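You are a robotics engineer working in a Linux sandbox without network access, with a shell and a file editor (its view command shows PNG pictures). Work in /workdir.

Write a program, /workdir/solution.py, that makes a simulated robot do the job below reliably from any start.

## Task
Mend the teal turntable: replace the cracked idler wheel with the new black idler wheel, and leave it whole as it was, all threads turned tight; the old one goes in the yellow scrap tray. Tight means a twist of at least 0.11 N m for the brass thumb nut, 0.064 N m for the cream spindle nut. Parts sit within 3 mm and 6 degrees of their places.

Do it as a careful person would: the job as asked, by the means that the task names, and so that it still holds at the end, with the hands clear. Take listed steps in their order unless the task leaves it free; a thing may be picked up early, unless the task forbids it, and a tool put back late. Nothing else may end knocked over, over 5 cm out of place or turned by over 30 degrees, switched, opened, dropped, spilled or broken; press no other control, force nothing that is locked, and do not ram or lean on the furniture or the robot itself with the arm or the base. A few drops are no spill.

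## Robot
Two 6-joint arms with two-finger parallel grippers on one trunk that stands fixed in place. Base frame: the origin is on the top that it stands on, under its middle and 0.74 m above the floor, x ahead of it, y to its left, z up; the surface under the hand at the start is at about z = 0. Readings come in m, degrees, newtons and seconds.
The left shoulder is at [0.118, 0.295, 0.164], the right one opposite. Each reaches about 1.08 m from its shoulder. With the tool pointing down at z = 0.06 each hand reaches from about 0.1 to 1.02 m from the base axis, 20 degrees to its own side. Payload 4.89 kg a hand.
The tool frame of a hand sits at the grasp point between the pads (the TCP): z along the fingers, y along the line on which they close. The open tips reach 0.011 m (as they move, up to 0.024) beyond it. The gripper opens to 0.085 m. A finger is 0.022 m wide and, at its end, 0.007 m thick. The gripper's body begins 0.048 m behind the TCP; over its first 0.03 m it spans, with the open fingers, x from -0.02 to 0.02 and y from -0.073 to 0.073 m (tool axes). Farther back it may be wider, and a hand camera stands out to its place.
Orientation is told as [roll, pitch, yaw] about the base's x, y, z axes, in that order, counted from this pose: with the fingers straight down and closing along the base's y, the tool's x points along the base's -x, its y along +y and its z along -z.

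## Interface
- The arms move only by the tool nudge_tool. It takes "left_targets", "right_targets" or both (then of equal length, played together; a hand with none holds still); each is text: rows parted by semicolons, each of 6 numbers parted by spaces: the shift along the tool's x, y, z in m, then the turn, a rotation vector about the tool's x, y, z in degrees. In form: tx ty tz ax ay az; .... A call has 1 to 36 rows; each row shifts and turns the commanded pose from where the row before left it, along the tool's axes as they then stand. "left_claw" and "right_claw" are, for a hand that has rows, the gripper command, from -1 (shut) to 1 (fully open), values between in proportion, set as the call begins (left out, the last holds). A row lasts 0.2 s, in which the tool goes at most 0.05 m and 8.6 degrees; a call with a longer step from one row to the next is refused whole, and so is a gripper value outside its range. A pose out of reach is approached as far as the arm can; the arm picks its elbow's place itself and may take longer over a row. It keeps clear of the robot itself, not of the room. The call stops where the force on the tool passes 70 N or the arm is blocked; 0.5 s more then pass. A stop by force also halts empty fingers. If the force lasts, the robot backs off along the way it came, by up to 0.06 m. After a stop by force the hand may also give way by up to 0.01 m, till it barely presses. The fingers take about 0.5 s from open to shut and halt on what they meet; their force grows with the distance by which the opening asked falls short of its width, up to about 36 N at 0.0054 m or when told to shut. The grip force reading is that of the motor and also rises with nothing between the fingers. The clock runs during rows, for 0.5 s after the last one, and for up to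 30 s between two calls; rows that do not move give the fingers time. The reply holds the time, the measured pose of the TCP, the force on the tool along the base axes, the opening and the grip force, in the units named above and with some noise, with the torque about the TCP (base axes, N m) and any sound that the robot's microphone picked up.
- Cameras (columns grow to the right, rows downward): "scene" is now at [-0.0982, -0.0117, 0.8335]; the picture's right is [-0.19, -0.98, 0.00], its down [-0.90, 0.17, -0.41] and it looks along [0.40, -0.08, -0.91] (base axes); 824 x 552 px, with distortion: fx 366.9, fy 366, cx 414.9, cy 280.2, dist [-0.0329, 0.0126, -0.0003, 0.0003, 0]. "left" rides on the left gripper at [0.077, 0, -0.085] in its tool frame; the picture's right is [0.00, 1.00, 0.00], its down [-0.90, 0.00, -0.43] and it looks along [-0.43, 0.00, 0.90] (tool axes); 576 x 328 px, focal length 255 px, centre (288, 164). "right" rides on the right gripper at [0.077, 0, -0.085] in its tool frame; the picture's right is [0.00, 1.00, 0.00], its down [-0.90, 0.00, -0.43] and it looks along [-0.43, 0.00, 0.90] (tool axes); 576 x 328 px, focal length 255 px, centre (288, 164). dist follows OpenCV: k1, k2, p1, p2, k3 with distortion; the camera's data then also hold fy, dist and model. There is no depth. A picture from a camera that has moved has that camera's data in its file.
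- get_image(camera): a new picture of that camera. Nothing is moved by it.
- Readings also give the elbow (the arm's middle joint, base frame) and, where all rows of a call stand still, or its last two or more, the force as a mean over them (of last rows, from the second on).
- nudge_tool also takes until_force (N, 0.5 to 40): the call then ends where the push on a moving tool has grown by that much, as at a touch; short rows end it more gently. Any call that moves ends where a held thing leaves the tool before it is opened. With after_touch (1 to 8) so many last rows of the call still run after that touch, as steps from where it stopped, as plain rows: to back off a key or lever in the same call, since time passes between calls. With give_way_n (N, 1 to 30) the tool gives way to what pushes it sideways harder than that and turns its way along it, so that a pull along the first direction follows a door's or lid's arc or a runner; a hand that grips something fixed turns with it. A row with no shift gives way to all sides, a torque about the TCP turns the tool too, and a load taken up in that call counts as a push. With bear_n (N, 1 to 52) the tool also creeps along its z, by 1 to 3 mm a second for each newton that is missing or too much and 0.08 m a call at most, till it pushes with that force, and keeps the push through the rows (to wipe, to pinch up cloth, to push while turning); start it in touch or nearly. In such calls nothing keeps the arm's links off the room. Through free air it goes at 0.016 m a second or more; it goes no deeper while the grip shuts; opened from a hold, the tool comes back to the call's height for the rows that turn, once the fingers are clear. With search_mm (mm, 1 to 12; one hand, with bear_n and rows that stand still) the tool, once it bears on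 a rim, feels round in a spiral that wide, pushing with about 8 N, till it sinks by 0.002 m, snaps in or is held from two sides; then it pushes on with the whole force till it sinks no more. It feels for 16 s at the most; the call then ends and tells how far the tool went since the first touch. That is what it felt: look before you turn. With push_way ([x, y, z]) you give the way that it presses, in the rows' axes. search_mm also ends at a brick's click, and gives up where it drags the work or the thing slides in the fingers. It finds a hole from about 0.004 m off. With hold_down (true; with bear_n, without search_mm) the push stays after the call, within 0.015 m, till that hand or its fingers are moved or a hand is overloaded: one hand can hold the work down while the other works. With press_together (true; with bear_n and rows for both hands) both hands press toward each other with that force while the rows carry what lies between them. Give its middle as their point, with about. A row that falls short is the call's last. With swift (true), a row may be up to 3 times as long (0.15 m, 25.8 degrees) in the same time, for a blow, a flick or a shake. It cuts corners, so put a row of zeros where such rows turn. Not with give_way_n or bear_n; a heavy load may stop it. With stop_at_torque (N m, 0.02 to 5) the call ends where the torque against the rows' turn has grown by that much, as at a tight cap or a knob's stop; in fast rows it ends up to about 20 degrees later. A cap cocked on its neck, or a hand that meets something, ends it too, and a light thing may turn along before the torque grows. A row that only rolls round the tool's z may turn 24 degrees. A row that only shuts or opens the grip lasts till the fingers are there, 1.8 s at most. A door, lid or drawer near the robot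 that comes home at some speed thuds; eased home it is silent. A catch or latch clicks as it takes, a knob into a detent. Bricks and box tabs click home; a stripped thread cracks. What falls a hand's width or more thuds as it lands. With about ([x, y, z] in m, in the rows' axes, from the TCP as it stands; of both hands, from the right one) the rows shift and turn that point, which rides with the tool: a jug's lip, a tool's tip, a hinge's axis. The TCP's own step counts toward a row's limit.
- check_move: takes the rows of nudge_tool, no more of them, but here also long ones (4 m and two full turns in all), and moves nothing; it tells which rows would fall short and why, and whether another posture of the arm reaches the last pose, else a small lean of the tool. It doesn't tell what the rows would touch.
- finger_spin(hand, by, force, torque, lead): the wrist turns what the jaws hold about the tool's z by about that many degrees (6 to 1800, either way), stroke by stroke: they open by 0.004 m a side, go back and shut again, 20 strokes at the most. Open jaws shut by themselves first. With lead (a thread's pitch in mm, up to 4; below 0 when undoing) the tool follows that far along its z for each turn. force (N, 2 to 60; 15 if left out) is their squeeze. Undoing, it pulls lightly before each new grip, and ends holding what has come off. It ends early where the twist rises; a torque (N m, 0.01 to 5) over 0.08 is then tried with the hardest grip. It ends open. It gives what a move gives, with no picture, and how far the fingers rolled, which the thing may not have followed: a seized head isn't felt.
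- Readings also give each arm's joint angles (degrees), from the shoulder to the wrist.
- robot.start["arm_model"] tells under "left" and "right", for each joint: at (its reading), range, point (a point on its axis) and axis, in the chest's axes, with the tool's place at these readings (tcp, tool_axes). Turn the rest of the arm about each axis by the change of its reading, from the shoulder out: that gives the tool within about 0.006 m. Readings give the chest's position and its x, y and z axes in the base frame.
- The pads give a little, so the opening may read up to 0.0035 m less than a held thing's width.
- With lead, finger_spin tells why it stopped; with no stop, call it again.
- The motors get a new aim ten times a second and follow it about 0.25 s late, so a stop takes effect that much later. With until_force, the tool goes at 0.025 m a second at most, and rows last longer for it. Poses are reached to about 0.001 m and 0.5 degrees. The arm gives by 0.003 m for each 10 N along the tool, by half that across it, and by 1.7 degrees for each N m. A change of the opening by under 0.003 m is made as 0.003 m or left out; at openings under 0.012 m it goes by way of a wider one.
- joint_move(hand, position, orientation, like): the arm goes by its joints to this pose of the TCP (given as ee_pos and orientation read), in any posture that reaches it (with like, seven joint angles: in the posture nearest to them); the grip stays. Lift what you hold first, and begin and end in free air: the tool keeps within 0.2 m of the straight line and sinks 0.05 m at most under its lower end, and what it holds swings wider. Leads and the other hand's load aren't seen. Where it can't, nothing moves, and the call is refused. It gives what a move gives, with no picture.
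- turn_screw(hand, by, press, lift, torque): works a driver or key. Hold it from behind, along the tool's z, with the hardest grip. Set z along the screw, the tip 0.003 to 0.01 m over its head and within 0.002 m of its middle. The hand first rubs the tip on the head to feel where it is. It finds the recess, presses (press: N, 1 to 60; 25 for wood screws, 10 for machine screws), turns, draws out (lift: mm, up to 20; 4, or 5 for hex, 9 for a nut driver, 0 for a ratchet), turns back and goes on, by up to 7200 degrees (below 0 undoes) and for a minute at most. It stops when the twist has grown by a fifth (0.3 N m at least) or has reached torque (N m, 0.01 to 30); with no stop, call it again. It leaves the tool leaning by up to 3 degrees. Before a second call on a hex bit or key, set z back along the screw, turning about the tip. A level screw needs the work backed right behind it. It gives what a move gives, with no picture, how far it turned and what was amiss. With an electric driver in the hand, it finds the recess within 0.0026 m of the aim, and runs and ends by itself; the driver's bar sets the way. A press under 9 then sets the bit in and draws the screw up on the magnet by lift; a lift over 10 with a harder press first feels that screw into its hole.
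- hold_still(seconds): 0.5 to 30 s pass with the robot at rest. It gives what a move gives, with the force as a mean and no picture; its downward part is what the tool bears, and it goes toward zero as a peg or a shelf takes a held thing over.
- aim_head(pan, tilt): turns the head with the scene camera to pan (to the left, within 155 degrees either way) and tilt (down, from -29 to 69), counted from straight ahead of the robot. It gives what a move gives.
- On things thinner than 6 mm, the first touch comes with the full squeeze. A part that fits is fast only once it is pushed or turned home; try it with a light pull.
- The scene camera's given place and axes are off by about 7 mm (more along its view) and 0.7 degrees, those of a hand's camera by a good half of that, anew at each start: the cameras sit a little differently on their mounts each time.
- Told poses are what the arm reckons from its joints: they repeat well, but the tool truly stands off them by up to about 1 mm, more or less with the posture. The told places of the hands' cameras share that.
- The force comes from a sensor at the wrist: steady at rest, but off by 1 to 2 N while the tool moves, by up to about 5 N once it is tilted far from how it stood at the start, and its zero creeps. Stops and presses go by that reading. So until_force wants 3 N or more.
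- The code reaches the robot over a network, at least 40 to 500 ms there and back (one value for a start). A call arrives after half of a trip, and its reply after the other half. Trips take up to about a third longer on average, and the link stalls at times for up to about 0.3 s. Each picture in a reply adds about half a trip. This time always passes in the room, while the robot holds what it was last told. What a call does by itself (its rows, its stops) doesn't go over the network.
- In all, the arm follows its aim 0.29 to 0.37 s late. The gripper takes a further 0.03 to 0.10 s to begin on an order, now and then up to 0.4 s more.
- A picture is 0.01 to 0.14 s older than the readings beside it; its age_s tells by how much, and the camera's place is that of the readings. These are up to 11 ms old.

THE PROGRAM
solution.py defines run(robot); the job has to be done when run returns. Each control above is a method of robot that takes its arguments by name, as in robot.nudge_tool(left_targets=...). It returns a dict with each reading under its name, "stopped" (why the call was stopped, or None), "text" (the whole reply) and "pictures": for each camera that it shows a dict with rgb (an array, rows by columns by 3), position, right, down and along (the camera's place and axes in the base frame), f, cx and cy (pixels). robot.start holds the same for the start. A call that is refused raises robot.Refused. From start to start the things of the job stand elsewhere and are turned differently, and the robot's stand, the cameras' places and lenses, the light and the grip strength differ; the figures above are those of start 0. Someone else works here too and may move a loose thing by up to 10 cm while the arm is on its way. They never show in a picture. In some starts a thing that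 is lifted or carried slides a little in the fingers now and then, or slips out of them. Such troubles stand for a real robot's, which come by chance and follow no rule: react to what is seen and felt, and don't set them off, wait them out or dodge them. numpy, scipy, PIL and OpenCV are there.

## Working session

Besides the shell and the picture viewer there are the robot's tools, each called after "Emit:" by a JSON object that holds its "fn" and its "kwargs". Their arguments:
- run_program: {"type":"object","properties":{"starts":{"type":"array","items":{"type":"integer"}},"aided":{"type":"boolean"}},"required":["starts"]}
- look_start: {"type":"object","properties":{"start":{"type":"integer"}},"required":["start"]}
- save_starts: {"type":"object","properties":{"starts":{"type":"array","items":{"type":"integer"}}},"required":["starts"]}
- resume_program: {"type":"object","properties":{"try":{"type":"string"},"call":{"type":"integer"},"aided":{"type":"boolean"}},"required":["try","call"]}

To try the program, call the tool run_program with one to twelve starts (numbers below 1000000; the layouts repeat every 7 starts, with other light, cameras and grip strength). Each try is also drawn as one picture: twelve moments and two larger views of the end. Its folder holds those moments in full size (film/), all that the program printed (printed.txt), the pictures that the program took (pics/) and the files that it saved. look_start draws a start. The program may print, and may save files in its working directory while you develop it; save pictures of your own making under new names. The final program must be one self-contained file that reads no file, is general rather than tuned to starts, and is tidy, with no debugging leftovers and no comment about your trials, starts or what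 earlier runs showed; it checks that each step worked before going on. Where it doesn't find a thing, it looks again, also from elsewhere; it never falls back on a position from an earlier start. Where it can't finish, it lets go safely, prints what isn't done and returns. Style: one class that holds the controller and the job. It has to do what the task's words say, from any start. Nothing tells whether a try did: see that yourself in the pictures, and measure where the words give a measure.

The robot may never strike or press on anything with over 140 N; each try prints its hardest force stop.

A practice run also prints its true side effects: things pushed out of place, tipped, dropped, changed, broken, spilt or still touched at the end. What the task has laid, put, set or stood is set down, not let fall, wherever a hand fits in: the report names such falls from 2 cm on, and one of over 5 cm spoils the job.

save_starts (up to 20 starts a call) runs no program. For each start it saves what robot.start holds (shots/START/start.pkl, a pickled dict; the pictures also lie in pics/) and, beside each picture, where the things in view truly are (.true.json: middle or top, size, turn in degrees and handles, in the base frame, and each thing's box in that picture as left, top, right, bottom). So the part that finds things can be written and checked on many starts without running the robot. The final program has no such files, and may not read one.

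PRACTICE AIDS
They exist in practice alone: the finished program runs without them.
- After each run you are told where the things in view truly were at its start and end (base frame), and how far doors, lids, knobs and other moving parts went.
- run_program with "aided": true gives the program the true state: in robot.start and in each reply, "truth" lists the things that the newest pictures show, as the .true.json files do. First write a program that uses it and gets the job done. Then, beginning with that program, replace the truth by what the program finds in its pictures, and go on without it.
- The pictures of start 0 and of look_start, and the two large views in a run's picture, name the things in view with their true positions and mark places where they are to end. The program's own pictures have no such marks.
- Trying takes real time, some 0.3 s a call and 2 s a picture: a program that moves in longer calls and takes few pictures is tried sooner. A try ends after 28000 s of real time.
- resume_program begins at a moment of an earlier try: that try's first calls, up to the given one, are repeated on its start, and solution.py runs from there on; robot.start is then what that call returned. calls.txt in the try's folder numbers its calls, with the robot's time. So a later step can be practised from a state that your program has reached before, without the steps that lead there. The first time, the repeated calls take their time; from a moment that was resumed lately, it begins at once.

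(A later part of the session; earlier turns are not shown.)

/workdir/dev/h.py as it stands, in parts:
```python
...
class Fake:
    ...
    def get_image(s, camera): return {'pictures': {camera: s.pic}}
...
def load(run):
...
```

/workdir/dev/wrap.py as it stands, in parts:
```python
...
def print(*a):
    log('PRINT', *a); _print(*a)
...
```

```bash
cd /workdir && grep -n -E "comes_off" runs/011_start*/log.txt -B1 | cut -c14-190 | sed 's/<take_off<take_off//; s/<put_on<put_on//' | head -150
```

```text
t0/log.txt-60-41 t109 turn_nut<unscrew<take_off [213.3 105.1 143.0] -0.1 0.2 123.3 j165 F 0.5 -0.1 -0.2 T 0.0 o32.1 36
t0/log.txt:61:42 t111 comes_off<unscrew<take_off [213.3 105.1 143.1] -0.1 0.2 123.2 j165 F 1.5 -1.2 -10.0 T 0.01 o32.1 36
t0/log.txt:62:43 t112 comes_off<unscrew<take_off [213.3 105.1 143.1] -0.1 0.2 123.2 j165 F 0.1 0.0 -4.6 T 0.0 o32.1 36

t0/log.txt-65-46 t122 turn_nut<unscrew<take_off [213.4 105.2 145.0] -0.3 0.1 123.6 j165 F -0.8 -0.3 0.5 T -0.02 o32.1 36
t0/log.txt:66:47 t124 comes_off<unscrew<take_off [213.3 105.4 147.8] -0.3 0.1 123.5 j165 F -0.5 0.0 -0.1 T -0.02 o32.1 36

t0/log.txt-180-132 t288 turn_nut<unscrew<take_off [143.1 81.3 107.3] -0.1 0.2 111.1 j165 F 0.5 -0.2 -0.3 T -0.01 o19.7 35
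t0/log.txt:181:133 t290 comes_off<unscrew<take_off [142.9 81.4 109.6] -0.1 0.1 111.0 j165 F -0.2 0.0 -0.8 T -0.02 o19.7 35

t0/log.txt-231-174 t383 turn_nut<unscrew<take_off [150.1 144.9 106.9] 0.2 -0.1 120.9 j165 F 0.2 -0.2 0.2 T 0.0 o20.0 36
t0/log.txt:232:175 t385 comes_off<unscrew<take_off [150.2 144.7 110.5] 0.2 -0.1 120.8 j165 F 0.3 -0.9 -0.1 T 0.0 o20.0 36

t0/log.txt-442-327 t608 turn_nut<screw_tight<put_on [142.8 81.1 102.1] 0.1 0.3 140.8 j-166 F 3.6 -1.1 0.1 T 0.0 o19.7 35
t0/log.txt:443:328 t610 comes_off<screw_tight<put_on [142.8 81.1 102.1] 0.2 0.1 140.9 j-166 F 4.7 -1.8 -2.8 T 0.0 o19.7 36

t1/log.txt-60-41 t114 turn_nut<unscrew<take_off [194.8 42.4 143.6] -0.3 -0.1 113.9 j165 F 0.0 -0.8 0.1 T -0.02 o31.6 37
t1/log.txt:61:42 t116 comes_off<unscrew<take_off [194.8 42.5 143.7] -0.2 -0.2 114.0 j165 F 0.9 -1.4 -9.1 T -0.01 o31.6 37
t1/log.txt:62:43 t117 comes_off<unscrew<take_off [194.9 42.5 143.7] -0.1 -0.2 114.0 j165 F -0.5 0.6 -1.2 T -0.01 o31.6 36

t1/log.txt-65-46 t127 turn_nut<unscrew<take_off [194.9 41.9 144.3] -0.3 0.0 114.2 j165 F -0.8 -0.1 0.6 T 0.0 o31.6 36
t1/log.txt:66:47 t129 comes_off<unscrew<take_off [195.0 41.7 147.3] -0.3 0.0 114.2 j165 F -0.3 0.2 -0.0 T 0.0 o31.6 37

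t1/log.txt-178-130 t301 turn_nut<unscrew<take_off [127.0 11.8 107.2] -0.1 0.0 103.1 j165 F -0.2 0.5 -0.4 T 0.01 o20.0 36
t1/log.txt:179:131 t303 comes_off<unscrew<take_off [126.8 11.7 109.9] -0.1 0.0 103.1 j165 F -0.3 0.3 -1.1 T 0.0 o20.0 37

t1/log.txt-228-171 t393 turn_nut<unscrew<take_off [128.9 75.5 107.6] 0.1 -0.2 108.9 j165 F 1.1 3.5 -2.6 T 0.0 o20.0 37
t1/log.txt:229:172 t396 comes_off<unscrew<take_off [128.9 75.5 107.6] 0.2 -0.1 108.7 j165 F 0.7 -0.7 -9.9 T 0.0 o20.0 37
t1/log.txt:230:173 t397 comes_off<unscrew<take_off [128.9 75.5 107.6] 0.1 -0.1 108.8 j165 F -0.2 0.7 -4.6 T 0.01 o20.0 37

t1/log.txt-233-176 t407 turn_nut<unscrew<take_off [128.7 75.5 107.4] 0.1 -0.1 108.7 j165 F -0.2 0.9 0.0 T 0.01 o19.7 36
t1/log.txt:234:177 t409 comes_off<unscrew<take_off [128.7 75.4 110.5] 0.1 -0.1 108.7 j165 F -0.5 0.7 -0.5 T -0.01 o19.7 37

t2/log.txt-63-44 t117 turn_nut<unscrew<take_off [203.2 52.6 142.9] 0.2 0.0 116.0 j165 F 0.0 0.2 -0.1 T -0.02 o31.6 32
t2/log.txt:64:45 t120 comes_off<unscrew<take_off [203.2 52.6 142.9] 0.2 0.1 116.0 j165 F 0.7 -1.0 -9.4 T -0.01 o31.6 32
t2/log.txt:65:46 t121 comes_off<unscrew<take_off [203.3 52.6 142.9] 0.2 0.0 116.0 j165 F -0.7 0.9 -1.0 T 0.0 o31.6 32

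t2/log.txt-68-49 t130 turn_nut<unscrew<take_off [203.1 52.2 144.4] 0.0 0.1 116.4 j165 F -0.1 0.2 0.7 T 0.0 o31.6 32
t2/log.txt:69:50 t133 comes_off<unscrew<take_off [203.0 52.2 146.1] 0.0 0.1 116.4 j165 F -0.7 -0.1 0.3 T 0.01 o31.6 32

t2/log.txt-184-136 t306 turn_nut<unscrew<take_off [134.4 25.0 107.0] -0.5 -0.1 104.8 j165 F -0.8 0.1 0.7 T -0.03 o20.0 32
t2/log.txt:185:137 t309 comes_off<unscrew<take_off [134.4 25.2 109.9] -0.4 -0.1 104.8 j165 F -0.2 0.0 -0.4 T -0.02 o20.0 32

t2/log.txt-237-180 t408 turn_nut<unscrew<take_off [139.0 90.0 107.3] 0.1 0.1 111.8 j165 F -0.4 -0.1 -0.6 T 0.0 o19.6 32
t2/log.txt:238:181 t410 comes_off<unscrew<take_off [138.9 90.2 109.9] 0.0 0.0 111.9 j165 F -0.4 -0.5 -0.4 T -0.03 o19.6 32

t2/log.txt-439-325 t644 turn_nut<screw_tight<put_on [133.9 25.8 103.9] 0.1 -0.1 135.5 j-165 F 0.1 0.4 -0.1 T 0.01 o19.6 32
t2/log.txt:440:326 t646 comes_off<screw_tight<put_on [133.9 25.9 103.9] 0.2 0.0 135.4 j-165 F 0.9 -1.1 -7.0 T -0.02 o19.6 32
t2/log.txt:441:327 t647 comes_off<screw_tight<put_on [133.9 25.8 103.9] 0.2 0.0 135.4 j-165 F -0.4 1.5 0.1 T -0.02 o19.6 32

t2/log.txt-540-416 t836 turn_nut<screw_tight<put_on [138.7 90.0 102.9] -0.2 -0.1 141.4 j-165 F 0.1 0.5 1.1 T 0.01 o19.6 32
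t2/log.txt:541:417 t838 comes_off<screw_tight<put_on [138.7 90.0 103.0] -0.2 -0.1 141.4 j-165 F 1.0 -1.3 -6.6 T -0.02 o19.6 32
t2/log.txt:542:418 t840 comes_off<screw_tight<put_on [138.7 90.0 103.0] -0.2 -0.1 141.4 j-165 F -0.3 0.5 0.3 T -0.01 o19.6 32

t2/log.txt-744-582 t1152 turn_nut<screw_tight<put_on [203.2 53.1 139.1] -0.1 -0.1 146.8 j-164 F 0.1 -0.2 0.6 T 0.02 o32.0 32
t2/log.txt:745:583 t1154 comes_off<screw_tight<put_on [203.2 53.1 139.1] -0.1 -0.1 146.7 j-164 F 0.9 -0.8 -6.0 T -0.01 o32.0 31
t2/log.txt:746:584 t1156 comes_off<screw_tight<put_on [203.2 53.1 139.1] -0.1 -0.1 146.7 j-164 F -0.6 0.9 0.2 T -0.01 o32.0 32

t3/log.txt-61-42 t101 turn_nut<unscrew<take_off [186.7 113.1 143.3] 0.1 0.2 121.2 j165 F -0.7 0.0 -1.6 T -0.01 o31.2 36
t3/log.txt:62:43 t103 comes_off<unscrew<take_off [186.7 113.1 143.4] 0.1 0.2 121.3 j165 F -0.0 -1.3 -10.8 T 0.0 o31.2 37
t3/log.txt:63:44 t104 comes_off<unscrew<take_off [186.7 113.1 143.4] 0.1 0.1 121.3 j165 F -2.0 0.5 -2.7 T -0.01 o31.2 37

t3/log.txt-66-47 t113 turn_nut<unscrew<take_off [186.8 113.3 143.6] -0.1 0.4 121.4 j165 F -1.2 0.0 1.4 T 0.01 o31.9 36
t3/log.txt:67:48 t114 comes_off<unscrew<take_off [186.7 113.3 146.6] -0.1 0.4 121.3 j165 F -0.3 0.1 1.0 T 0.0 o31.9 36

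t3/log.txt-182-134 t268 turn_nut<unscrew<take_off [117.6 85.9 107.9] 0.0 0.1 108.2 j165 F -0.3 -0.5 0.6 T 0.0 o19.8 36
t3/log.txt:183:135 t270 comes_off<unscrew<take_off [117.6 86.0 111.8] 0.0 0.1 108.1 j165 F -0.4 0.4 0.6 T 0.0 o19.8 37

t3/log.txt-232-175 t359 turn_nut<unscrew<take_off [121.7 149.6 108.4] 0.0 -0.1 116.7 j165 F 0.3 -0.8 0.8 T 0.0 o20.1 37
t3/log.txt:233:176 t361 comes_off<unscrew<take_off [121.8 149.8 110.6] 0.0 -0.1 116.7 j165 F -0.1 -0.3 0.5 T 0.0 o20.1 36

t3/log.txt-440-325 t559 turn_nut<screw_tight<put_on [117.5 86.0 103.1] 0.3 -0.2 138.5 j-165 F -0.4 0.2 0.9 T 0.03 o20.1 37
t3/log.txt:441:326 t561 comes_off<screw_tight<put_on [117.5 86.0 103.1] 0.3 -0.2 138.5 j-165 F 0.7 -1.1 -5.0 T 0.0 o20.1 37
t3/log.txt:442:327 t562 comes_off<screw_tight<put_on [117.5 86.0 103.1] 0.3 -0.2 138.5 j-165 F -0.7 1.2 1.3 T 0.0 o20.1 37
```

```bash
cd /workdir && grep -E "tighten|===" runs/011_start2/log.txt | cut -c1-200 | sed 's/<screw_tight<put_on//; s/<screw_tight//' | head -120
```

```text
=== OFF cream spindle nut (real 107 s)
=== OFF red centre ring (real 487 s)
=== OFF platter (real 574 s)
=== OFF brass thumb nut (real 662 s)
=== OFF brass thumb nut (real 976 s)
=== OFF blue keeper bar (real 1251 s)
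=== OFF cracked idler wheel (real 1321 s)
=== ON black idler wheel (real 1407 s)
=== ON blue keeper bar (real 1495 s)
=== ON brass thumb nut (real 1569 s)
337 t680 regrip<tighten [133.9 26.0 100.5] 0.0 0.2 105.5 j165 F -0.7 -0.3 -0.3 T -0.02 o27.6 0
338 t682 grip<regrip<tighten [134.0 25.9 100.6] -0.1 -0.1 105.5 j166 F -0.8 -0.4 0.4 T 0.0 o19.6 31
339 t695 turn_nut<tighten [134.0 25.8 100.0] 0.0 -0.1 -110.5 j-51 F 0.0 -0.5 0.4 T 0.01 o19.6 31
340 t701 turn_nut<tighten [134.1 26.1 99.7] 0.0 0.0 135.5 j-165 F 0.3 -1.1 -4.0 T 0.0 o19.6 32
341 t706 regrip<tighten [134.2 25.7 103.8] -0.1 0.0 105.0 j165 F 0.1 0.0 0.0 T -0.01 o27.6 0
342 t708 grip<regrip<tighten [134.1 25.7 103.8] -0.1 0.0 105.0 j165 F -0.0 0.3 1.3 T -0.02 o20.0 32
343 t716 turn_nut<tighten [133.9 25.9 103.5] -0.1 -0.1 -5.8 j54 F 0.0 -0.8 0.9 T -0.04 o20.0 32 stopped in row 20 (left hand): the torque grew by the amount asked; the commanded pose is no
344 t717 tighten [133.9 25.9 103.5] -0.1 -0.1 -5.5 j54 F 0.1 -0.7 0.4 T -0.01 o20.0 32
345 t718 tighten [133.9 25.9 103.5] -0.1 -0.1 -5.5 j54 F 0.1 -0.6 0.4 T -0.01 o20.0 32
346 t721 turn_nut<tighten [134.0 25.9 103.4] -0.1 -0.1 -17.4 j42 F 0.3 -0.2 1.0 T 0.01 o20.0 32
347 t722 tighten [134.0 25.9 103.4] -0.1 -0.1 -17.4 j42 F -0.1 -0.1 0.9 T 0.0 o20.0 32
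348 t724 tighten [134.0 25.9 103.4] -0.1 -0.1 -17.4 j42 F -0.1 -0.0 0.8 T 0.0 o20.0 31
349 t727 turn_nut<tighten [134.0 25.9 103.4] -0.1 -0.1 -29.5 j30 F 0.1 -0.1 0.3 T -0.01 o20.0 32
350 t728 tighten [134.0 25.9 103.4] -0.1 -0.1 -29.5 j30 F -0.0 0.1 0.3 T -0.01 o20.0 32
351 t729 tighten [134.0 25.9 103.4] -0.1 -0.1 -29.5 j30 F -0.0 0.1 0.3 T -0.02 o20.0 32
352 t733 turn_nut<tighten [134.0 26.0 103.4] -0.1 -0.1 -41.5 j18 F -0.1 -0.4 -0.3 T 0.02 o20.0 32
353 t734 tighten [134.0 26.0 103.4] -0.1 -0.1 -41.5 j18 F -0.2 -0.5 -0.6 T 0.01 o20.0 32
354 t736 tighten [134.0 26.0 103.4] -0.1 -0.1 -41.5 j18 F -0.2 -0.5 -0.6 T 0.01 o20.0 32
355 t738 turn_nut<tighten [134.0 26.0 103.3] -0.1 -0.1 -53.5 j6 F 0.2 0.3 0.8 T 0.01 o20.0 32
356 t740 tighten [134.0 26.0 103.3] -0.1 -0.1 -53.5 j6 F 0.2 0.3 0.4 T 0.0 o20.0 32
357 t741 tighten [134.0 26.0 103.3] -0.1 -0.1 -53.5 j6 F 0.3 0.3 0.4 T 0.0 o20.0 32
358 t744 turn_nut<tighten [134.1 26.0 103.3] -0.1 -0.1 -65.4 j-6 F -0.3 -0.4 0.5 T 0.0 o20.0 31
359 t745 tighten [134.1 26.0 103.3] -0.1 -0.1 -65.5 j-6 F -0.2 0.0 0.8 T 0.0 o20.0 32
360 t746 tighten [134.1 26.0 103.3] -0.1 -0.1 -65.5 j-6 F -0.2 0.1 0.7 T 0.0 o20.0 32
361 t749 turn_nut<tighten [134.1 26.0 103.3] -0.1 -0.1 -70.8 j-11 F -0.2 -0.7 -0.4 T -0.04 o20.0 32 stopped in row 5 (left hand): the torque grew by the amount asked; the commanded pose is
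362 t750 tighten [134.1 26.0 103.3] -0.1 -0.1 -70.8 j-11 F -0.1 -0.5 -0.5 T -0.02 o20.0 32
363 t752 tighten [134.1 26.0 103.3] -0.1 -0.1 -70.7 j-11 F -0.0 -0.5 -0.5 T 0.0 o20.0 32
364 t753 turn_nut<tighten [134.1 26.0 103.3] -0.1 -0.1 -71.2 j-12 F 0.3 -0.2 -0.4 T -0.06 o20.0 32 stopped in row 2 (left hand): the torque grew by the amount asked; the commanded pose is 
365 t754 tighten [134.1 26.0 103.3] -0.1 -0.1 -71.1 j-11 F 0.1 -0.3 -0.5 T -0.03 o20.0 32
366 t756 tighten [134.1 26.0 103.3] -0.1 -0.1 -71.1 j-11 F 0.2 -0.2 -0.5 T -0.02 o20.0 32
367 t757 turn_nut<tighten [134.1 26.0 103.3] -0.1 -0.1 -71.6 j-12 F -0.2 -0.4 -0.3 T -0.05 o20.0 32 stopped in row 3 (left hand): the torque grew by the amount asked; the commanded pose is
368 t758 tighten [134.1 26.0 103.3] -0.2 -0.1 -71.4 j-12 F -0.3 -0.7 -0.2 T -0.03 o20.0 32
369 t759 tighten [134.1 26.0 103.3] -0.2 -0.1 -71.4 j-12 F -0.2 -0.6 -0.2 T 0.0 o20.0 32
370 t761 turn_nut<tighten [134.1 26.0 103.3] -0.2 -0.1 -71.9 j-12 F -0.7 -1.0 0.7 T -0.07 o20.0 32 stopped in row 2 (left hand): the torque grew by the amount asked; the commanded pose is 
371 t762 tighten [134.1 26.0 103.3] -0.2 -0.1 -71.8 j-12 F -0.4 -0.8 1.0 T -0.02 o20.0 32
372 t763 tighten [134.1 26.0 103.3] -0.2 -0.1 -71.8 j-12 F -0.4 -0.8 0.9 T -0.03 o20.0 32
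373 t764 turn_nut<tighten [134.1 26.0 103.3] -0.2 -0.1 -72.3 j-13 F -0.1 -0.7 0.8 T -0.07 o20.0 32 stopped in row 2 (left hand): the torque grew by the amount asked; the commanded pose is 
374 t766 tighten [134.1 26.0 103.3] -0.2 -0.1 -72.1 j-12 F -0.0 -0.4 0.9 T -0.03 o20.0 32
375 t767 tighten [134.1 26.0 103.3] -0.2 -0.1 -72.1 j-12 F 0.0 -0.3 1.0 T -0.04 o20.0 32
376 t768 turn_nut<tighten [134.1 26.0 103.3] -0.2 -0.1 -72.5 j-13 F -0.2 -0.3 0.5 T -0.07 o20.0 32 stopped in row 3 (left hand): the torque grew by the amount asked; the commanded pose is 
377 t770 tighten [134.1 26.0 103.3] -0.2 -0.1 -72.2 j-13 F -0.5 -0.6 0.2 T -0.02 o20.0 32
378 t771 tighten [134.1 26.0 103.3] -0.2 -0.1 -72.2 j-13 F -0.5 -0.6 0.1 T -0.02 o20.0 31
379 t772 turn_nut<tighten [134.1 26.0 103.3] -0.2 -0.1 -72.7 j-13 F 0.2 0.8 0.7 T -0.07 o20.0 32 stopped in row 2 (left hand): the torque grew by the amount asked; the commanded pose is no
=== ON brass thumb nut (real 2168 s)
428 t872 regrip<tighten [139.0 90.2 101.3] -0.2 -0.3 111.6 j165 F -0.2 0.6 0.2 T -0.01 o27.6 0
429 t874 grip<regrip<tighten [138.7 90.1 101.3] -0.1 -0.3 111.7 j165 F -1.2 -0.3 0.5 T 0.0 o20.0 32
430 t887 turn_nut<tighten [138.8 90.1 100.8] 0.2 0.1 -104.3 j-51 F 0.1 -0.9 -2.9 T -0.03 o20.0 33
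431 t896 turn_nut<tighten [138.8 90.1 100.6] -0.2 0.1 141.6 j-165 F 0.0 -0.7 -2.8 T 0.0 o20.0 32
432 t900 regrip<tighten [138.8 90.1 102.5] 0.0 -0.4 111.4 j165 F -0.2 1.1 0.3 T 0.0 o28.4 0
433 t902 grip<regrip<tighten [138.7 90.1 102.6] 0.0 -0.4 111.4 j165 F -1.3 0.8 1.2 T -0.02 o19.6 31
434 t914 turn_nut<tighten [138.5 90.3 102.1] 0.1 0.0 -64.2 j-11 F -0.5 0.1 1.2 T -0.06 o19.6 32 stopped in row 30 (left hand): the torque grew by the amount asked; the commanded pose is no
435 t915 tighten [138.5 90.3 102.1] 0.2 0.0 -64.1 j-11 F -0.4 -0.5 0.6 T -0.03 o19.6 32
436 t916 tighten [138.5 90.3 102.1] 0.2 0.0 -64.1 j-11 F -0.4 -0.4 0.5 T -0.06 o19.6 32
437 t918 turn_nut<tighten [138.5 90.3 102.1] 0.1 0.0 -69.7 j-16 F -0.2 0.9 1.9 T -0.07 o19.6 32 stopped in row 5 (left hand): the torque grew by the amount asked; the commanded pose is now
438 t920 tighten [138.5 90.3 102.1] 0.1 0.0 -69.5 j-16 F -0.6 -0.2 1.4 T -0.06 o19.6 32
439 t921 tighten [138.5 90.3 102.1] 0.1 0.0 -69.5 j-16 F -0.6 -0.2 1.3 T -0.11 o19.6 32
440 t922 turn_nut<tighten [138.5 90.3 102.1] 0.1 0.0 -70.0 j-17 F -0.5 0.2 1.5 T -0.12 o19.6 32 stopped in row 2 (left hand): the torque grew by the amount asked; the commanded pose is now
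441 t924 tighten [138.5 90.3 102.1] 0.1 0.0 -69.8 j-16 F -0.6 -0.1 1.0 T 0.01 o19.6 32
442 t925 tighten [138.5 90.3 102.1] 0.2 0.0 -69.8 j-16 F -0.6 -0.2 1.1 T 0.04 o19.6 32
443 t926 turn_nut<tighten [138.5 90.3 102.1] 0.1 0.0 -70.4 j-17 F -0.2 0.0 0.9 T -0.11 o19.6 32 stopped in row 3 (left hand): the torque grew by the amount asked; the commanded pose is now
444 t928 tighten [138.5 90.3 102.1] 0.2 0.0 -70.2 j-17 F -0.2 0.0 0.8 T 0.06 o19.6 32
445 t929 tighten [138.5 90.3 102.1] 0.1 0.0 -70.2 j-17 F -0.2 0.0 0.8 T 0.03 o19.6 32
446 t931 turn_nut<tighten [138.5 90.3 102.1] 0.1 0.0 -74.1 j-21 F -0.3 -0.2 0.3 T -0.13 o19.6 32 stopped in row 4 (left hand): the torque grew by the amount asked; the commanded pose is no
447 t932 tighten [138.5 90.3 102.1] 0.1 0.0 -73.7 j-20 F -0.4 -0.3 0.8 T -0.01 o19.6 32
448 t933 tighten [138.5 90.3 102.1] 0.1 0.0 -73.6 j-20 F -0.5 -0.4 0.9 T 0.04 o19.6 31
449 t934 turn_nut<tighten [138.5 90.3 102.1] 0.1 0.0 -74.2 j-21 F 0.0 0.0 0.6 T -0.15 o19.6 32 stopped in row 2 (left hand): the torque grew by the amount asked; the commanded pose is now 
450 t936 tighten [138.5 90.3 102.1] 0.1 0.0 -73.9 j-20 F 0.0 -0.2 0.8 T 0.01 o19.6 32
451 t937 tighten [138.5 90.3 102.1] 0.1 0.0 -73.9 j-20 F -0.0 -0.2 0.9 T -0.03 o19.6 32
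452 t938 turn_nut<tighten [138.5 90.3 102.1] 0.1 0.0 -74.5 j-21 F -0.3 0.3 0.8 T -0.15 o19.6 32 stopped in row 2 (left hand): the torque grew by the amount asked; the commanded pose is now
453 t940 tighten [138.5 90.3 102.1] 0.1 0.0 -74.1 j-21 F -0.1 0.3 1.1 T -0.13 o19.6 32
454 t941 tighten [138.5 90.3 102.1] 0.1 0.0 -74.0 j-21 F -0.0 0.3 1.1 T -0.07 o19.6 32
455 t942 turn_nut<tighten [138.5 90.3 102.1] 0.1 0.0 -74.8 j-21 F -0.5 1.5 1.7 T -0.13 o19.6 31 stopped in row 3 (left hand): the torque grew by the amount asked; the commanded pose is now
456 t944 tighten [138.5 90.3 102.1] 0.1 0.0 -74.6 j-21 F -0.4 0.4 0.9 T -0.06 o19.6 32
457 t945 tighten [138.5 90.3 102.0] 0.1 0.0 -74.6 j-21 F -0.5 0.4 0.9 T 0.03 o19.6 32
458 t946 turn_nut<tighten [138.5 90.3 102.0] 0.1 0.0 -75.1 j-22 F -0.4 0.3 -0.2 T -0.14 o19.6 32 stopped in row 2 (left hand): the torque grew by the amount asked; the commanded pose is no
459 t948 tighten [138.5 90.3 102.0] 0.1 0.0 -74.8 j-21 F -0.2 0.1 0.3 T -0.02 o19.6 32
460 t949 tighten [138.5 90.3 102.0] 0.1 0.0 -74.8 j-21 F -0.3 0.1 0.3 T -0.03 o19.6 32
461 t950 turn_nut<tighten [138.5 90.3 102.0] 0.1 0.0 -75.3 j-22 F 0.4 -0.2 0.2 T -0.15 o19.6 32 stopped in row 2 (left hand): the torque grew by the amount asked; the commanded pose is now
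462 t952 tighten [138.5 90.3 102.0] 0.1 0.0 -74.9 j-22 F 0.2 0.4 0.6 T 0.02 o19.6 32
463 t953 tighten [138.5 90.3 102.0] 0.1 0.0 -74.9 j-22 F 0.2 0.4 0.6 T 0.0 o19.6 32
464 t954 turn_nut<tighten [138.5 90.3 102.0] 0.1 0.0 -75.4 j-22 F -0.3 -0.7 0.7 T -0.14 o19.6 32 stopped in row 2 (left hand): the torque grew by the amount asked; the commanded pose is no
465 t956 tighten [138.5 90.3 102.0] 0.1 0.0 -75.0 j-22 F -0.4 -0.6 0.6 T 0.0 o19.6 32
466 t957 tighten [138.5 90.3 102.0] 0.1 0.0 -74.9 j-22 F -0.4 -0.6 0.7 T -0.03 o19.6 32
467 t958 turn_nut<tighten [138.5 90.3 102.0] 0.1 0.0 -75.5 j-22 F -0.3 -0.6 1.1 T -0.15 o19.6 32 stopped in row 2 (left hand): the torque grew by the amount asked; the commanded pose is no
468 t959 tighten [138.5 90.3 102.0] 0.1 0.0 -75.2 j-22 F -0.1 -0.4 1.0 T -0.01 o19.6 32
469 t961 tighten [138.5 90.3 102.0] 0.1 0.0 -75.2 j-22 F -0.3 -0.5 1.0 T -0.1 o19.6 32
470 t962 turn_nut<tighten [138.5 90.3 102.0] 0.1 0.0 -75.8 j-22 F -0.1 -0.3 0.4 T -0.13 o19.6 32 stopped in row 2 (left hand): the torque grew by the amount asked; the commanded pose is no
=== ON platter (real 2787 s)
=== ON red centre ring (real 2939 s)
=== ON cream spindle nut (real 3032 s)
594 t1188 regrip<tighten [203.5 53.1 137.2] 0.0 -0.2 116.0 j165 F -0.3 -0.1 0.9 T -0.01 o40.4 0
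595 t1190 grip<regrip<tighten [203.4 53.0 137.3] 0.0 -0.2 116.0 j165 F -0.6 -0.2 1.4 T -0.02 o31.6 32
596 t1203 turn_nut<tighten [203.3 53.4 136.7] -0.3 0.5 -99.8 j-51 F 0.8 4.3 0.4 T 0.01 o31.6 31
597 t1210 turn_nut<tighten [203.3 53.1 136.5] -0.5 -0.1 146.4 j-164 F 0.6 -0.1 -3.0 T 0.01 o31.6 32
598 t1214 regrip<tighten [203.3 53.1 138.5] 0.0 -0.2 115.7 j164 F -0.6 -0.1 0.0 T -0.01 o40.4 0
599 t1217 grip<regrip<tighten [203.2 53.1 138.6] 0.0 -0.2 115.7 j164 F -1.0 -0.3 0.8 T 0.0 o32.0 32
600 t1224 turn_nut<tighten [202.8 53.6 138.0] 0.2 0.5 -47.5 j1 F -0.2 0.2 0.5 T -0.07 o32.0 32 stopped in row 29 (left hand): the torque grew by the amount asked; the commanded pose is now
601 t1226 tighten [202.8 53.6 138.0] 0.2 0.5 -47.2 j2 F 0.1 -0.1 0.3 T -0.06 o32.0 32
602 t1227 tighten [202.8 53.6 138.0] 0.2 0.5 -47.2 j2 F 0.2 -0.2 0.3 T -0.06 o32.0 32
603 t1228 turn_nut<tighten [202.8 53.6 138.0] 0.2 0.5 -48.1 j1 F -0.2 -0.3 0.7 T -0.06 o32.0 32 stopped in row 3 (left hand): the torque grew by the amount asked; the commanded pose is now
604 t1230 tighten [202.8 53.6 138.0] 0.2 0.5 -48.0 j1 F -0.3 -0.1 0.6 T -0.07 o32.0 32
605 t1231 tighten [202.8 53.6 138.0] 0.2 0.5 -48.0 j1 F -0.3 -0.1 0.6 T -0.07 o32.0 31
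606 t1232 turn_nut<tighten [202.8 53.6 138.0] 0.2 0.5 -49.1 j-0 F -0.1 -0.2 0.7 T -0.1 o32.0 32 stopped in row 3 (left hand): the torque grew by the amount asked; the commanded pose is now
607 t1234 tighten [202.8 53.6 138.0] 0.2 0.5 -49.0 j-0 F -0.2 -0.3 0.8 T -0.1 o32.0 32
608 t1235 tighten [202.8 53.6 138.0] 0.2 0.5 -49.0 j-0 F -0.1 -0.3 0.8 T -0.08 o32.0 32
609 t1236 turn_nut<tighten [202.8 53.6 138.0] 0.2 0.5 -49.6 j-1 F -0.5 0.4 0.7 T -0.08 o32.0 32 stopped in row 3 (left hand): the torque grew by the amount asked; the commanded pose is now
610 t1238 tighten [202.8 53.6 138.0] 0.2 0.5 -49.4 j-0 F -0.4 0.4 0.7 T -0.07 o32.0 31
611 t1239 tighten [202.8 53.6 138.0] 0.2 0.5 -49.4 j-0 F -0.4 0.4 0.7 T -0.08 o32.0 33
612 t1240 turn_nut<tighten [202.8 53.6 138.0] 0.2 0.5 -50.4 j-2 F 0.4 0.0 -0.3 T -0.08 o32.0 32 stopped in row 3 (left hand): the torque grew by the amount asked; the commanded pose is now
613 t1242 tighten [202.8 53.6 138.0] 0.2 0.5 -50.2 j-1 F -0.0 -0.4 0.1 T -0.07 o32.0 32
```

```bash
cd /workdir && sed -n '433,437p' runs/011_start2/calls.txt | cut -c1-400; python3 - <<'E'
import pickle
S=pickle.load(open('runs/011_start2/shots.pkl','rb'))
print(S[-1]['read'].keys())
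for s in S[-22:]:
    for t in s['truth']:
        if 'nut' in t['name']: print(s['n'], t)
    if s['n']>480: break
E
grep -l finger_spin runs/*/calls.txt; sed -n '/=== OFF cracked/,$p' runs/011_start1/log.txt | cut -c1-220
```

```text
433 902.4 s nudge_tool
434 913.5 s nudge_tool
435 914.9 s nudge_tool
436 916.3 s nudge_tool
437 918.5 s nudge_tool
dict_keys(['stopped', 'time_s', 'left_ee_pos', 'left_orientation', 'left_ft_force', 'left_torque', 'left_opening', 'left_grip_force', 'left_joint angles', 'left_elbow', 'right_ee_pos', 'right_orientation', 'right_ft_force', 'right_torque', 'right_opening', 'right_grip_force', 'right_joint angles', 'right_elbow', "left joints allow a turn about the tool's z of", 'chest position', 'chest axes', 'head pan, tilt'])
490 {'name': 'brass thumb nut', 'centre': [0.139, 0.09, 0.08], 'size': [0.02, 0.02, 0.012], 'yaw': -153.0, 'tilt': 0, 'foot_top_z': [0.074, 0.086]}
490 {'name': 'brass thumb nut', 'centre': [0.134, 0.026, 0.08], 'size': [0.02, 0.02, 0.012], 'yaw': -140.0, 'tilt': 0, 'foot_top_z': [0.074, 0.086]}
490 {'name': 'cream spindle nut', 'centre': [0.351, 0.34, 0.009], 'size': [0.032, 0.032, 0.018], 'yaw': -152.0, 'tilt': 0, 'foot_top_z': [0.0, 0.018]}
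runs/005_start0/calls.txt
runs/006_start0/calls.txt
=== OFF cracked idler wheel (real 1305 s)
213 t466 travel<two_views<locate_seat [127.9 43.9 162.3] 0.2 0.1 43.7 j103 F -0.6 0.3 0.3 T 0.02 o58.0 0
214  pic 38 two_views<locate_seat<locate
215 t468 travel<two_views<locate_seat [127.0 42.7 162.2] 0.0 -0.1 -46.1 j13 F 0.0 0.5 -0.2 T 0.01 o58.0 0
216  pic 39 two_views<locate_seat<locate
     fit locate_seat<locate<locate [194.3 42.1 -0.6] moved [-0.1 -0.1 -0.2] [-91.2] q0.96 
     fit measure<locate<locate [127.5 43.4 51.2] moved [0.0 -0.2 -0.8] [-91.2] q0.54 
217 t471 travel<locate<locate [127.2 43.2 162.1] 0.1 -0.2 43.9 j103 F 0.0 -0.1 0.2 T 0.01 o58.0 0
218  pic 40 locate<locate<take_off
     spot cracked idler wheel 0.012 []
     spot cracked idler wheel 0.14 []
219 t474 travel<locate<locate [128.1 44.4 162.0] -0.3 0.2 43.9 j103 F 0.0 0.2 0.0 T 0.0 o58.0 0
220  pic 41 locate<locate<take_off
     spot cracked idler wheel 0.012 []
     spot cracked idler wheel 0.14 []
221  pic 42 places_to_look<locate<locate
     spot cracked idler wheel 0.5 ['[375.4 9.2 5.2]', '[635.5 -133.5 1.1]']
222 t480 travel<locate<locate [375.4 8.0 161.3] 0.0 0.0 -0.3 j37 F -0.4 0.1 0.2 T 0.02 o58.0 0
223  pic 43 locate<locate<take_off
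     spot cracked idler wheel 0.012 []
     spot cracked idler wheel 0.14 []
PRINT Stopped: the cracked idler wheel was not found. Not done: put the cracked wheel in the scrap tray; fit the new wheel; fit the blue keeper bar; screw on the first brass thumb nut; screw on the second brass thumb nut
224 t483 withdraw [375.1 8.0 299.8] -0.1 -0.1 -0.2 j37 F -0.3 0.3 -0.8 T 0.0 o58.0 0
```

```bash
cd /workdir && sed -n '/=== ON brass/,$p' runs/011_start3/log.txt | sed 's/<put_on<put_on//; s/<screw_tight<put_on//; s/stopped in row/STOP/' | grep -v -E "^[0-9]+ t[0-9]+ (tighten|align)|  pic" | cut -c1-170 | sed -n '20,110p'
```

```text
310 t532 travel<two_views<locate_seat [117.7 85.3 161.7] 0.2 0.2 -3.4 j54 F -1.0 0.4 0.1 T 0.0 o57.8 0
312 t534 travel<two_views<locate_seat [117.7 86.3 162.6] 0.3 0.2 -93.7 j-37 F -0.8 -0.2 0.7 T -0.01 o57.8 0
     fit locate_seat<locate<locate [186.4 113.9 -0.5] moved [-0.2 0.1 -0.1] [-93.5] q0.90 
     fit measure<locate<locate [117.6 86.0 80.5] moved [-0.1 -0.1 0.2] [-93.5] q0.87 
     LOCATED brass thumb nut [117.6 86.0 80.5] fitted off seat [-0.1 -0.1 6.0] [([0.256, 0.077], [0.046, 0.058], 0), ([0.118, 0.086], [0.08, 0.092], 0)]
314 t536 travel<straddle<screw_tight [117.8 86.5 161.4] -0.3 -0.2 -93.7 j-37 F -1.3 -0.1 1.0 T 0.0 o31.5 0
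319 t542 feel_down<straddle<screw_tight [117.8 86.0 106.9] -0.3 -0.2 -93.2 j-37 F -0.4 0.2 1.3 T 0.02 o31.5 0
320 t545 regrip [117.8 86.0 106.7] 0.2 0.2 108.5 j165 F -1.0 -0.3 0.3 T 0.01 o27.7 0
321 t546 grip<regrip<screw_tight [117.8 86.0 106.6] 0.2 0.2 108.5 j165 F -1.1 -0.3 0.7 T 0.01 o19.8 37
322 t550 turn_nut [117.8 85.7 105.6] 0.3 -0.2 138.2 j-165 F -1.0 0.1 3.8 T 0.03 o19.8 37
323 t554 regrip [117.6 86.1 104.3] 0.2 0.0 108.8 j166 F -1.0 0.7 0.6 T 0.01 o28.5 0
324 t555 grip<regrip<screw_tight [117.5 86.0 104.4] 0.2 0.0 108.3 j165 F -1.2 0.6 1.5 T 0.01 o20.1 37
325 t559 turn_nut [117.5 86.0 103.1] 0.3 -0.2 138.5 j-165 F -0.4 0.2 0.9 T 0.03 o20.1 37
326 t561 comes_off [117.5 86.0 103.1] 0.3 -0.2 138.5 j-165 F 0.7 -1.1 -5.0 T 0.0 o20.1 37
327 t562 comes_off [117.5 86.0 103.1] 0.3 -0.2 138.5 j-165 F -0.7 1.2 1.3 T 0.0 o20.1 37
328 t566 regrip [117.7 85.9 104.7] 0.2 0.2 108.5 j165 F -0.2 0.0 0.4 T 0.0 o27.7 0
329 t567 grip<regrip<screw_tight [117.7 85.8 104.8] 0.3 0.2 108.5 j165 F -0.7 -0.3 0.8 T 0.0 o20.1 37
330 t570 turn_nut [117.7 85.9 103.9] 0.1 -0.2 138.4 j-165 F -0.5 0.5 3.9 T 0.03 o20.1 37
331 t574 regrip [117.8 86.1 103.1] 0.4 0.3 108.2 j165 F -0.5 -0.8 0.9 T 0.0 o28.5 0
332 t576 grip<regrip<screw_tight [117.7 86.0 103.2] 0.4 0.3 108.1 j165 F -0.8 -0.6 0.7 T -0.01 o19.8 37
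333 t579 turn_nut [117.4 86.1 102.1] 0.2 -0.2 138.3 j-165 F -0.5 -0.6 0.4 T 0.02 o19.8 37
334 t583 regrip [117.5 86.2 101.7] 0.3 0.0 108.0 j165 F 0.3 0.1 0.9 T 0.01 o28.5 0
335 t584 grip<regrip<screw_tight [117.4 86.2 101.8] 0.3 0.0 108.1 j165 F -0.3 -0.1 1.6 T 0.02 o20.1 37
336 t588 turn_nut [117.5 86.0 100.8] 0.4 -0.3 138.0 j-165 F 0.0 -0.8 1.1 T 0.02 o20.1 37
337 t592 regrip<tighten<screw_tight [117.8 86.0 101.5] 0.2 0.3 108.4 j165 F -0.5 0.1 1.1 T 0.0 o27.7 0
338 t593 grip<regrip<tighten [117.6 86.0 101.5] 0.2 0.3 108.4 j165 F -1.1 0.1 1.2 T 0.0 o20.1 37
339 t608 turn_nut<tighten<screw_tight [117.6 86.0 101.0] -0.3 0.0 -107.4 j-51 F 0.0 -0.6 0.7 T -0.02 o19.8 37
340 t615 turn_nut<tighten<screw_tight [117.6 85.9 100.7] 0.1 -0.3 153.4 j-150 F -1.4 0.8 0.9 T -0.02 o19.8 37 STOP 18 (left hand): the torque grew by the amount asked; th
343 t622 turn_nut<tighten<screw_tight [117.6 85.8 100.7] 0.1 -0.3 141.7 j-162 F -0.5 0.6 3.6 T 0.03 o19.8 36
346 t626 turn_nut<tighten<screw_tight [117.6 85.8 100.6] 0.1 -0.3 129.7 j-174 F -1.1 0.6 3.8 T 0.01 o19.8 37
349 t630 turn_nut<tighten<screw_tight [111.7 82.1 100.3] -2.0 0.0 124.9 j-175 F 10.0 7.7 4.7 T 0.02 o20.1 37
352 t635 turn_nut<tighten<screw_tight [104.1 77.8 99.9] -3.3 -0.1 122.6 j-175 F 9.3 7.9 0.6 T 0.01 o20.1 36
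355 t639 turn_nut<tighten<screw_tight [96.2 74.1 99.9] -4.3 -0.3 119.8 j-176 F 10.6 7.9 0.6 T 0.01 o20.1 37
358 t644 turn_nut<tighten<screw_tight [89.6 71.1 99.3] -6.0 -0.6 117.2 j-176 F 17.1 13.0 1.4 T -0.01 o20.5 37
361 t648 turn_nut<tighten<screw_tight [82.6 68.5 99.3] -7.7 -1.1 114.8 j-176 F 22.2 10.6 0.5 T -0.03 o20.5 37
364 t653 turn_nut<tighten<screw_tight [76.3 67.2 98.9] -9.6 -1.8 112.3 j-176 F 30.4 21.2 11.9 T -0.06 o20.9 37
367 t657 turn_nut<tighten<screw_tight [71.1 66.5 99.2] -11.4 -2.2 109.6 j-176 F 44.5 25.2 1.2 T -0.13 o20.9 37
370 t662 turn_nut<tighten<screw_tight [62.1 62.8 100.9] -12.9 -3.0 106.7 j-177 F 42.4 19.8 7.3 T -0.56 o20.5 37
373 t666 turn_nut<tighten<screw_tight [41.2 53.8 100.4] -12.5 -3.0 105.0 j-175 F 0.0 -0.4 0.8 T 0.01 o0.0 30
376 t671 turn_nut<tighten<screw_tight [41.3 53.7 100.4] -12.4 -3.0 105.0 j-175 F -0.3 -0.6 0.9 T 0.01 o0.0 30
377 t672 release [41.0 53.3 100.4] -12.3 -2.9 105.0 j-175 F -1.8 -1.8 -0.1 T -0.02 o29.3 0
378 t673 release [38.7 52.6 113.8] -12.4 -2.9 105.0 j-175 F 0.2 -0.4 -0.1 T 0.0 o28.9 0
=== ON brass thumb nut (real 1964 s)
379 t674 travel<locate<locate [38.0 53.0 116.9] -11.8 -2.7 105.0 j-175 F 0.0 -0.3 -0.1 T 0.0 o58.1 0 left hand out of reach, approached as far as the arm can: row 1 (row 
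     spot brass thumb nut 0.012 []
     spot brass thumb nut 0.14 ['[173.0 154.4 44.7]']
381 t676 travel<two_views<locate [37.0 53.1 119.9] -11.1 -2.6 104.9 j-175 F -0.2 0.2 -0.1 T -0.01 o58.1 0 left hand out of reach, approached as far as the arm can: row 1 
383 t677 travel<two_views<locate [36.7 52.4 120.9] -11.1 -2.6 104.9 j-175 F 0.5 -0.1 -0.5 T 0.01 o58.1 0 left hand out of reach, approached as far as the arm can: row 1 (
     fit measure<locate<locate [174.1 155.5 43.8] moved [1.2 1.0 -0.8] [-93.9] q0.81 
     LOCATED brass thumb nut [174.1 155.5 43.8]   [([0.173, 0.152], [0.046, 0.058], 0), ([0.061, 0.08], [0.074, 0.086], 0)]
385 t678 travel<straddle<pick [37.2 52.2 121.8] -10.6 -2.4 104.9 j-176 F 0.0 0.7 0.1 T -0.03 o31.9 0 left hand out of reach, approached as far as the arm can: row 1 (row 
390 t684 feel_down<straddle<pick [39.9 54.4 105.7] -10.6 -2.4 105.5 j-176 F -0.7 0.1 1.2 T 0.0 o31.9 0 STOP 6 (left hand): the force on the tool changed by as much as was
391 t685 straddle<pick<put_on [38.0 53.9 113.6] -10.6 -2.4 105.4 j-175 F 0.0 0.1 -0.2 T 0.0 o31.9 0 left hand out of reach, approached as far as the arm can: row 1 (row 1
392 t686 travel<locate<locate [37.8 52.8 114.0] -10.6 -2.4 105.4 j-175 F -0.1 0.2 0.1 T 0.0 o58.1 0 left hand out of reach, approached as far as the arm can: row 1 (row 1
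     spot brass thumb nut 0.012 ['[173.7 156.6 43.7]']
394 t687 travel<two_views<locate [37.2 53.1 118.8] -9.9 -2.1 105.9 j-175 F -0.8 -0.2 -0.2 T -0.02 o58.1 0 left hand out of reach, approached as far as the arm can: row 1 
396 t688 travel<two_views<locate [37.3 53.2 118.8] -9.9 -2.2 105.9 j-175 F -0.7 -0.1 -0.4 T -0.02 o58.1 0 left hand out of reach, approached as far as the arm can: row 1 
     fit measure<locate<locate [174.1 155.9 43.5] moved [0.4 -0.7 -0.3] [-93.9] q0.77 
     LOCATED brass thumb nut [174.1 155.9 43.5]   [([0.173, 0.152], [0.046, 0.058], 0), ([0.061, 0.08], [0.074, 0.086], 0)]
398 t690 travel<straddle<pick [37.3 53.1 118.7] -9.9 -2.2 105.9 j-175 F -0.8 -0.1 0.0 T -0.02 o31.9 0 left hand out of reach, approached as far as the arm can: row 1 (row
403 t695 feel_down<straddle<pick [39.5 54.0 105.9] -9.9 -2.2 105.9 j-176 F -0.2 -0.2 0.9 T 0.01 o31.9 0 STOP 6 (left hand): the force on the tool changed by as much as wa
404 t696 straddle<pick<put_on [38.8 54.4 110.4] -9.9 -2.1 106.3 j-175 F 0.2 -0.2 -0.3 T -0.01 o31.9 0 left hand out of reach, approached as far as the arm can: row 1 (row
405 t698 travel<locate<locate [38.8 54.3 110.4] -9.9 -2.1 106.4 j-175 F -0.1 0.1 -0.3 T -0.01 o58.1 0 left hand out of reach, approached as far as the arm can: row 1 (row
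     spot brass thumb nut 0.012 ['[174.0 156.8 43.9]', '[174.1 157.0 43.8]']
407 t699 travel<two_views<locate [37.3 54.0 117.4] -8.6 -1.8 106.3 j-176 F -0.6 0.9 0.8 T -0.03 o58.1 0 left hand out of reach, approached as far as the arm can: row 1 (r
409 t700 travel<two_views<locate [37.2 53.7 118.2] -8.6 -1.8 106.3 j-176 F -0.7 1.1 0.7 T -0.03 o58.1 0 left hand out of reach, approached as far as the arm can: row 1 (r
     fit measure<locate<locate [173.8 155.6 43.8] moved [-0.2 -1.1 -0.1] [-93.9] q0.72 
     LOCATED brass thumb nut [173.8 155.6 43.8]   [([0.173, 0.152], [0.046, 0.058], 0), ([0.061, 0.08], [0.074, 0.086], 0)]
411 t701 travel<straddle<pick [37.2 53.7 118.2] -8.6 -1.8 106.3 j-176 F -1.1 1.2 0.8 T -0.04 o31.9 0 left hand out of reach, approached as far as the arm can: row 1 (row 
416 t706 feel_down<straddle<pick [38.6 53.9 106.4] -8.7 -1.8 106.8 j-175 F 0.1 0.6 1.7 T -0.01 o31.9 0 STOP 6 (left hand): the force on the tool changed by as much as was
417 t707 straddle<pick<put_on [38.5 54.1 107.3] -8.6 -1.8 106.8 j-175 F -0.5 0.6 0.5 T -0.02 o31.9 0 left hand out of reach, approached as far as the arm can: row 1 (row 
418 t708 travel<locate<locate [38.6 54.2 108.5] -8.6 -1.8 106.8 j-175 F -0.6 1.3 0.7 T -0.04 o58.1 0 left hand out of reach, approached as far as the arm can: row 1 (row 
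     spot brass thumb nut 0.012 ['[173.8 155.5 44.0]']
420 t709 travel<two_views<locate [37.0 54.2 115.4] -7.7 -1.1 107.3 j-175 F -0.2 0.8 -0.1 T -0.02 o58.1 0 left hand out of reach, approached as far as the arm can: row 1 (
422 t710 travel<two_views<locate [37.0 54.3 115.3] -7.7 -1.2 107.3 j-175 F -0.3 0.4 -0.2 T -0.03 o58.1 0 left hand out of reach, approached as far as the arm can: row 1 (
     fit measure<locate<locate [173.6 155.6 43.9] moved [-0.3 0.1 -0.1] [-93.9] q0.74 
     LOCATED brass thumb nut [173.6 155.6 43.9]   [([0.173, 0.152], [0.046, 0.058], 0), ([0.061, 0.08], [0.074, 0.086], 0)]
424 t711 travel<straddle<pick [37.0 54.3 115.3] -7.7 -1.2 107.3 j-175 F -0.5 0.3 0.0 T -0.03 o31.9 0 left hand out of reach, approached as far as the arm can: row 1 (row 
429 t716 feel_down<straddle<pick [38.0 55.0 106.8] -7.8 -1.2 107.8 j-175 F -0.5 0.4 2.2 T -0.01 o31.9 0 STOP 4 (left hand): the force on the tool changed by as much as wa
430 t716 straddle<pick<put_on [36.8 54.2 113.1] -7.7 -1.1 107.8 j-175 F 0.6 -0.3 0.4 T 0.0 o31.9 0 left hand out of reach, approached as far as the arm can: row 1 (row 1:
431 t718 travel<locate<locate [36.8 54.2 113.0] -7.7 -1.1 107.8 j-175 F 0.4 -0.2 0.5 T 0.0 o58.1 0 left hand out of reach, approached as far as the arm can: row 1 (row 1:
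     spot brass thumb nut 0.012 ['[174.1 156.0 44.1]', '[174.3 156.4 43.9]', '[175.3 157.6 42.9]']
433 t719 travel<two_views<locate [36.8 54.4 115.0] -7.2 -1.4 107.8 j-175 F -0.6 0.0 0.6 T -0.01 o58.1 0 left hand out of reach, approached as far as the arm can: row 1 (r
435 t720 travel<two_views<locate [36.8 54.3 115.0] -7.3 -1.4 107.8 j-175 F -0.2 0.2 0.5 T -0.01 o58.1 0 left hand out of reach, approached as far as the arm can: row 1 (r
     fit measure<locate<locate [173.7 155.9 43.8] moved [-0.4 -0.1 -0.3] [-93.9] q0.79 
     LOCATED brass thumb nut [173.7 155.9 43.8]   [([0.173, 0.152], [0.046, 0.058], 0), ([0.061, 0.08], [0.074, 0.086], 0)]
437 t722 travel<straddle<pick [36.8 54.3 115.1] -7.3 -1.4 107.8 j-175 F -0.5 -0.1 0.4 T 0.0 o31.9 0 left hand out of reach, approached as far as the arm can: row 1 (row 1
442 t727 feel_down<straddle<pick [38.3 54.9 107.0] -7.3 -1.5 108.3 j-175 F 0.3 0.1 0.8 T -0.01 o31.9 0 STOP 4 (left hand): the force on the tool changed by as much as was
443 t728 straddle<pick<put_on [37.3 54.0 115.4] -7.2 -1.4 108.3 j-175 F -0.4 0.0 0.1 T -0.01 o31.9 0 left hand out of reach, approached as far as the arm can: row 1 (row 
444 t728 travel<locate<locate [36.5 54.6 124.5] -6.3 -0.8 108.3 j-175 F -0.2 0.2 0.0 T -0.01 o58.1 0 left hand out of reach, approached as far as the arm can: row 1 (row 
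     spot brass thumb nut 0.012 ['[173.8 155.6 43.9]']
```

```bash
cd /workdir && grep -E "grip<regrip<unscrew|=== OFF" runs/011_start2/log.txt | cut -c1-120 | sed -n '1,3p;12,15p'; grep -E "turn_nut<unscrew" runs/011_start2/log.txt | cut -c1-150 | sed -n '1,2p;9,10p'; grep -A12 -i "finger_spin\|rolled" runs/006_start0/printed.txt | cut -c1-300 | head -30; cp solution.py dev/sol_011.py
```

```text
=== OFF cream spindle nut (real 107 s)
28 t65 grip<regrip<unscrew [203.6 52.3 136.5] -0.1 0.1 146.0 j-165 F 1.3 2.0 1.3 T 0.01 o31.6 31
31 t76 grip<regrip<unscrew [203.7 52.2 139.0] 0.0 0.0 146.3 j-165 F 0.9 1.5 0.9 T -0.02 o32.0 32
117 t246 grip<regrip<unscrew [134.4 24.9 100.4] -0.2 0.0 134.9 j-165 F -0.8 -0.5 1.4 T 0.03 o20.0 31
120 t255 grip<regrip<unscrew [134.0 25.5 101.4] -0.3 0.3 135.1 j-165 F -1.7 -0.7 0.7 T -0.02 o19.6 32
123 t265 grip<regrip<unscrew [134.3 25.1 103.0] -0.3 0.1 135.2 j-165 F 0.3 0.2 0.5 T -0.01 o20.0 32
126 t274 grip<regrip<unscrew [133.9 25.6 103.2] -0.3 0.2 134.9 j-165 F -1.4 -1.1 1.0 T -0.01 o20.0 32
29 t69 turn_nut<unscrew<take_off [203.3 52.2 137.3] 0.0 0.2 116.0 j165 F 0.8 -0.7 -3.6 T -0.02 o31.6 32
32 t79 turn_nut<unscrew<take_off [203.3 52.1 139.9] -0.1 0.2 115.9 j165 F 1.2 -0.6 -2.9 T -0.01 o32.0 32
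121 t259 turn_nut<unscrew<take_off [134.0 25.4 102.5] -0.2 -0.3 104.8 j165 F -0.2 -0.3 -1.2 T -0.04 o19.6 32
124 t268 turn_nut<unscrew<take_off [134.2 25.1 103.9] -0.1 0.0 105.4 j165 F -0.5 -3.7 -0.6 T -0.05 o20.0 32
```

```bash
cd /workdir && cat > dev/x_head.py <<'E'
import numpy as np
class X:
    def __init__(s, robot): s.robot = robot; s.r = robot.start; s.f = open('log.txt', 'w')
    def log(s, *a): s.f.write(' '.join(str(x) for x in a) + '\n'); s.f.flush()
    def note(s, tag):
        r = s.r
        extra = [l for l in r['text'].split('\n') if not l.startswith(('right', 'left_', 'chest', 'head', 'time_s', 'left joints'))]
        s.log('t%.0f' % r['time_s'], tag, 'z%.1f' % (r['left_ee_pos'][2] * 1000), 'j%.1f' % s.j, 'F', *r['left_ft_force'], 'T', r['left_torque'][2], 'o%.1f' % (r['left_opening'] * 1000), r['left_grip_force'], *extra)
    @property
    def j(s): return s.r['left_joint angles'][-1]
    def rows(s, rows, tag='', opening=None, **k):
        if opening is not None: k['left_claw'] = float(np.clip(2 * opening / 0.0853 - 1, -1, 1))
        s.r = s.robot.nudge_tool(left_targets='; '.join(' '.join('%.6f' % v for v in r) for r in rows), **k); s.note(tag)
    def turn(s, deg, rate=24, lead=0.001, still=0, **k):
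        n = int(np.ceil(abs(deg) / rate)); s.rows([[0, 0, lead * deg / 360 / n, 0, 0, deg / n]] * n + [[0] * 6] * still, 'turn %.0f' % deg, **k)
    def regrip(s, w, width):
        d = s.j - w; n = max(1, int(np.ceil(abs(d) / 24)))
        s.rows([[0] * 6] + [[0, 0, 0, 0, 0, d / n]] * n, 'wind', opening=width + 0.008); s.rows([[0] * 6] * 2, 'grip', opening=0)
    def truth(s, key):
        r = s.robot.get_image(camera='left'); s.log('   yaw', s.r['left_orientation'][2], [(t['centre'], t['yaw']) for t in r['truth'] if key in t['name']])
    def spin(s, **k): s.r = s.robot.finger_spin(hand='left', **k); s.note('spin %s' % k)
E
cat dev/x_head.py - > solution.py <<'E'
def run(robot):
    x = X(robot); W = 0.02; K = 'thumb'
    x.truth(K)
    for _ in range(10): x.turn(-2.5)
    x.truth(K)
    x.turn(-75); x.truth(K)
    x.regrip(165, W); x.truth(K)
    x.turn(60)
    for k in range(60):
        x.turn(2.5 if k < 40 else 8)
        if k % 10 == 9: x.truth(K)
        if 'crack' in x.r['text'] or x.j < -155: break
    x.truth(K)
    x.log(x.r['text'])
E
```

```text
(no output)
```

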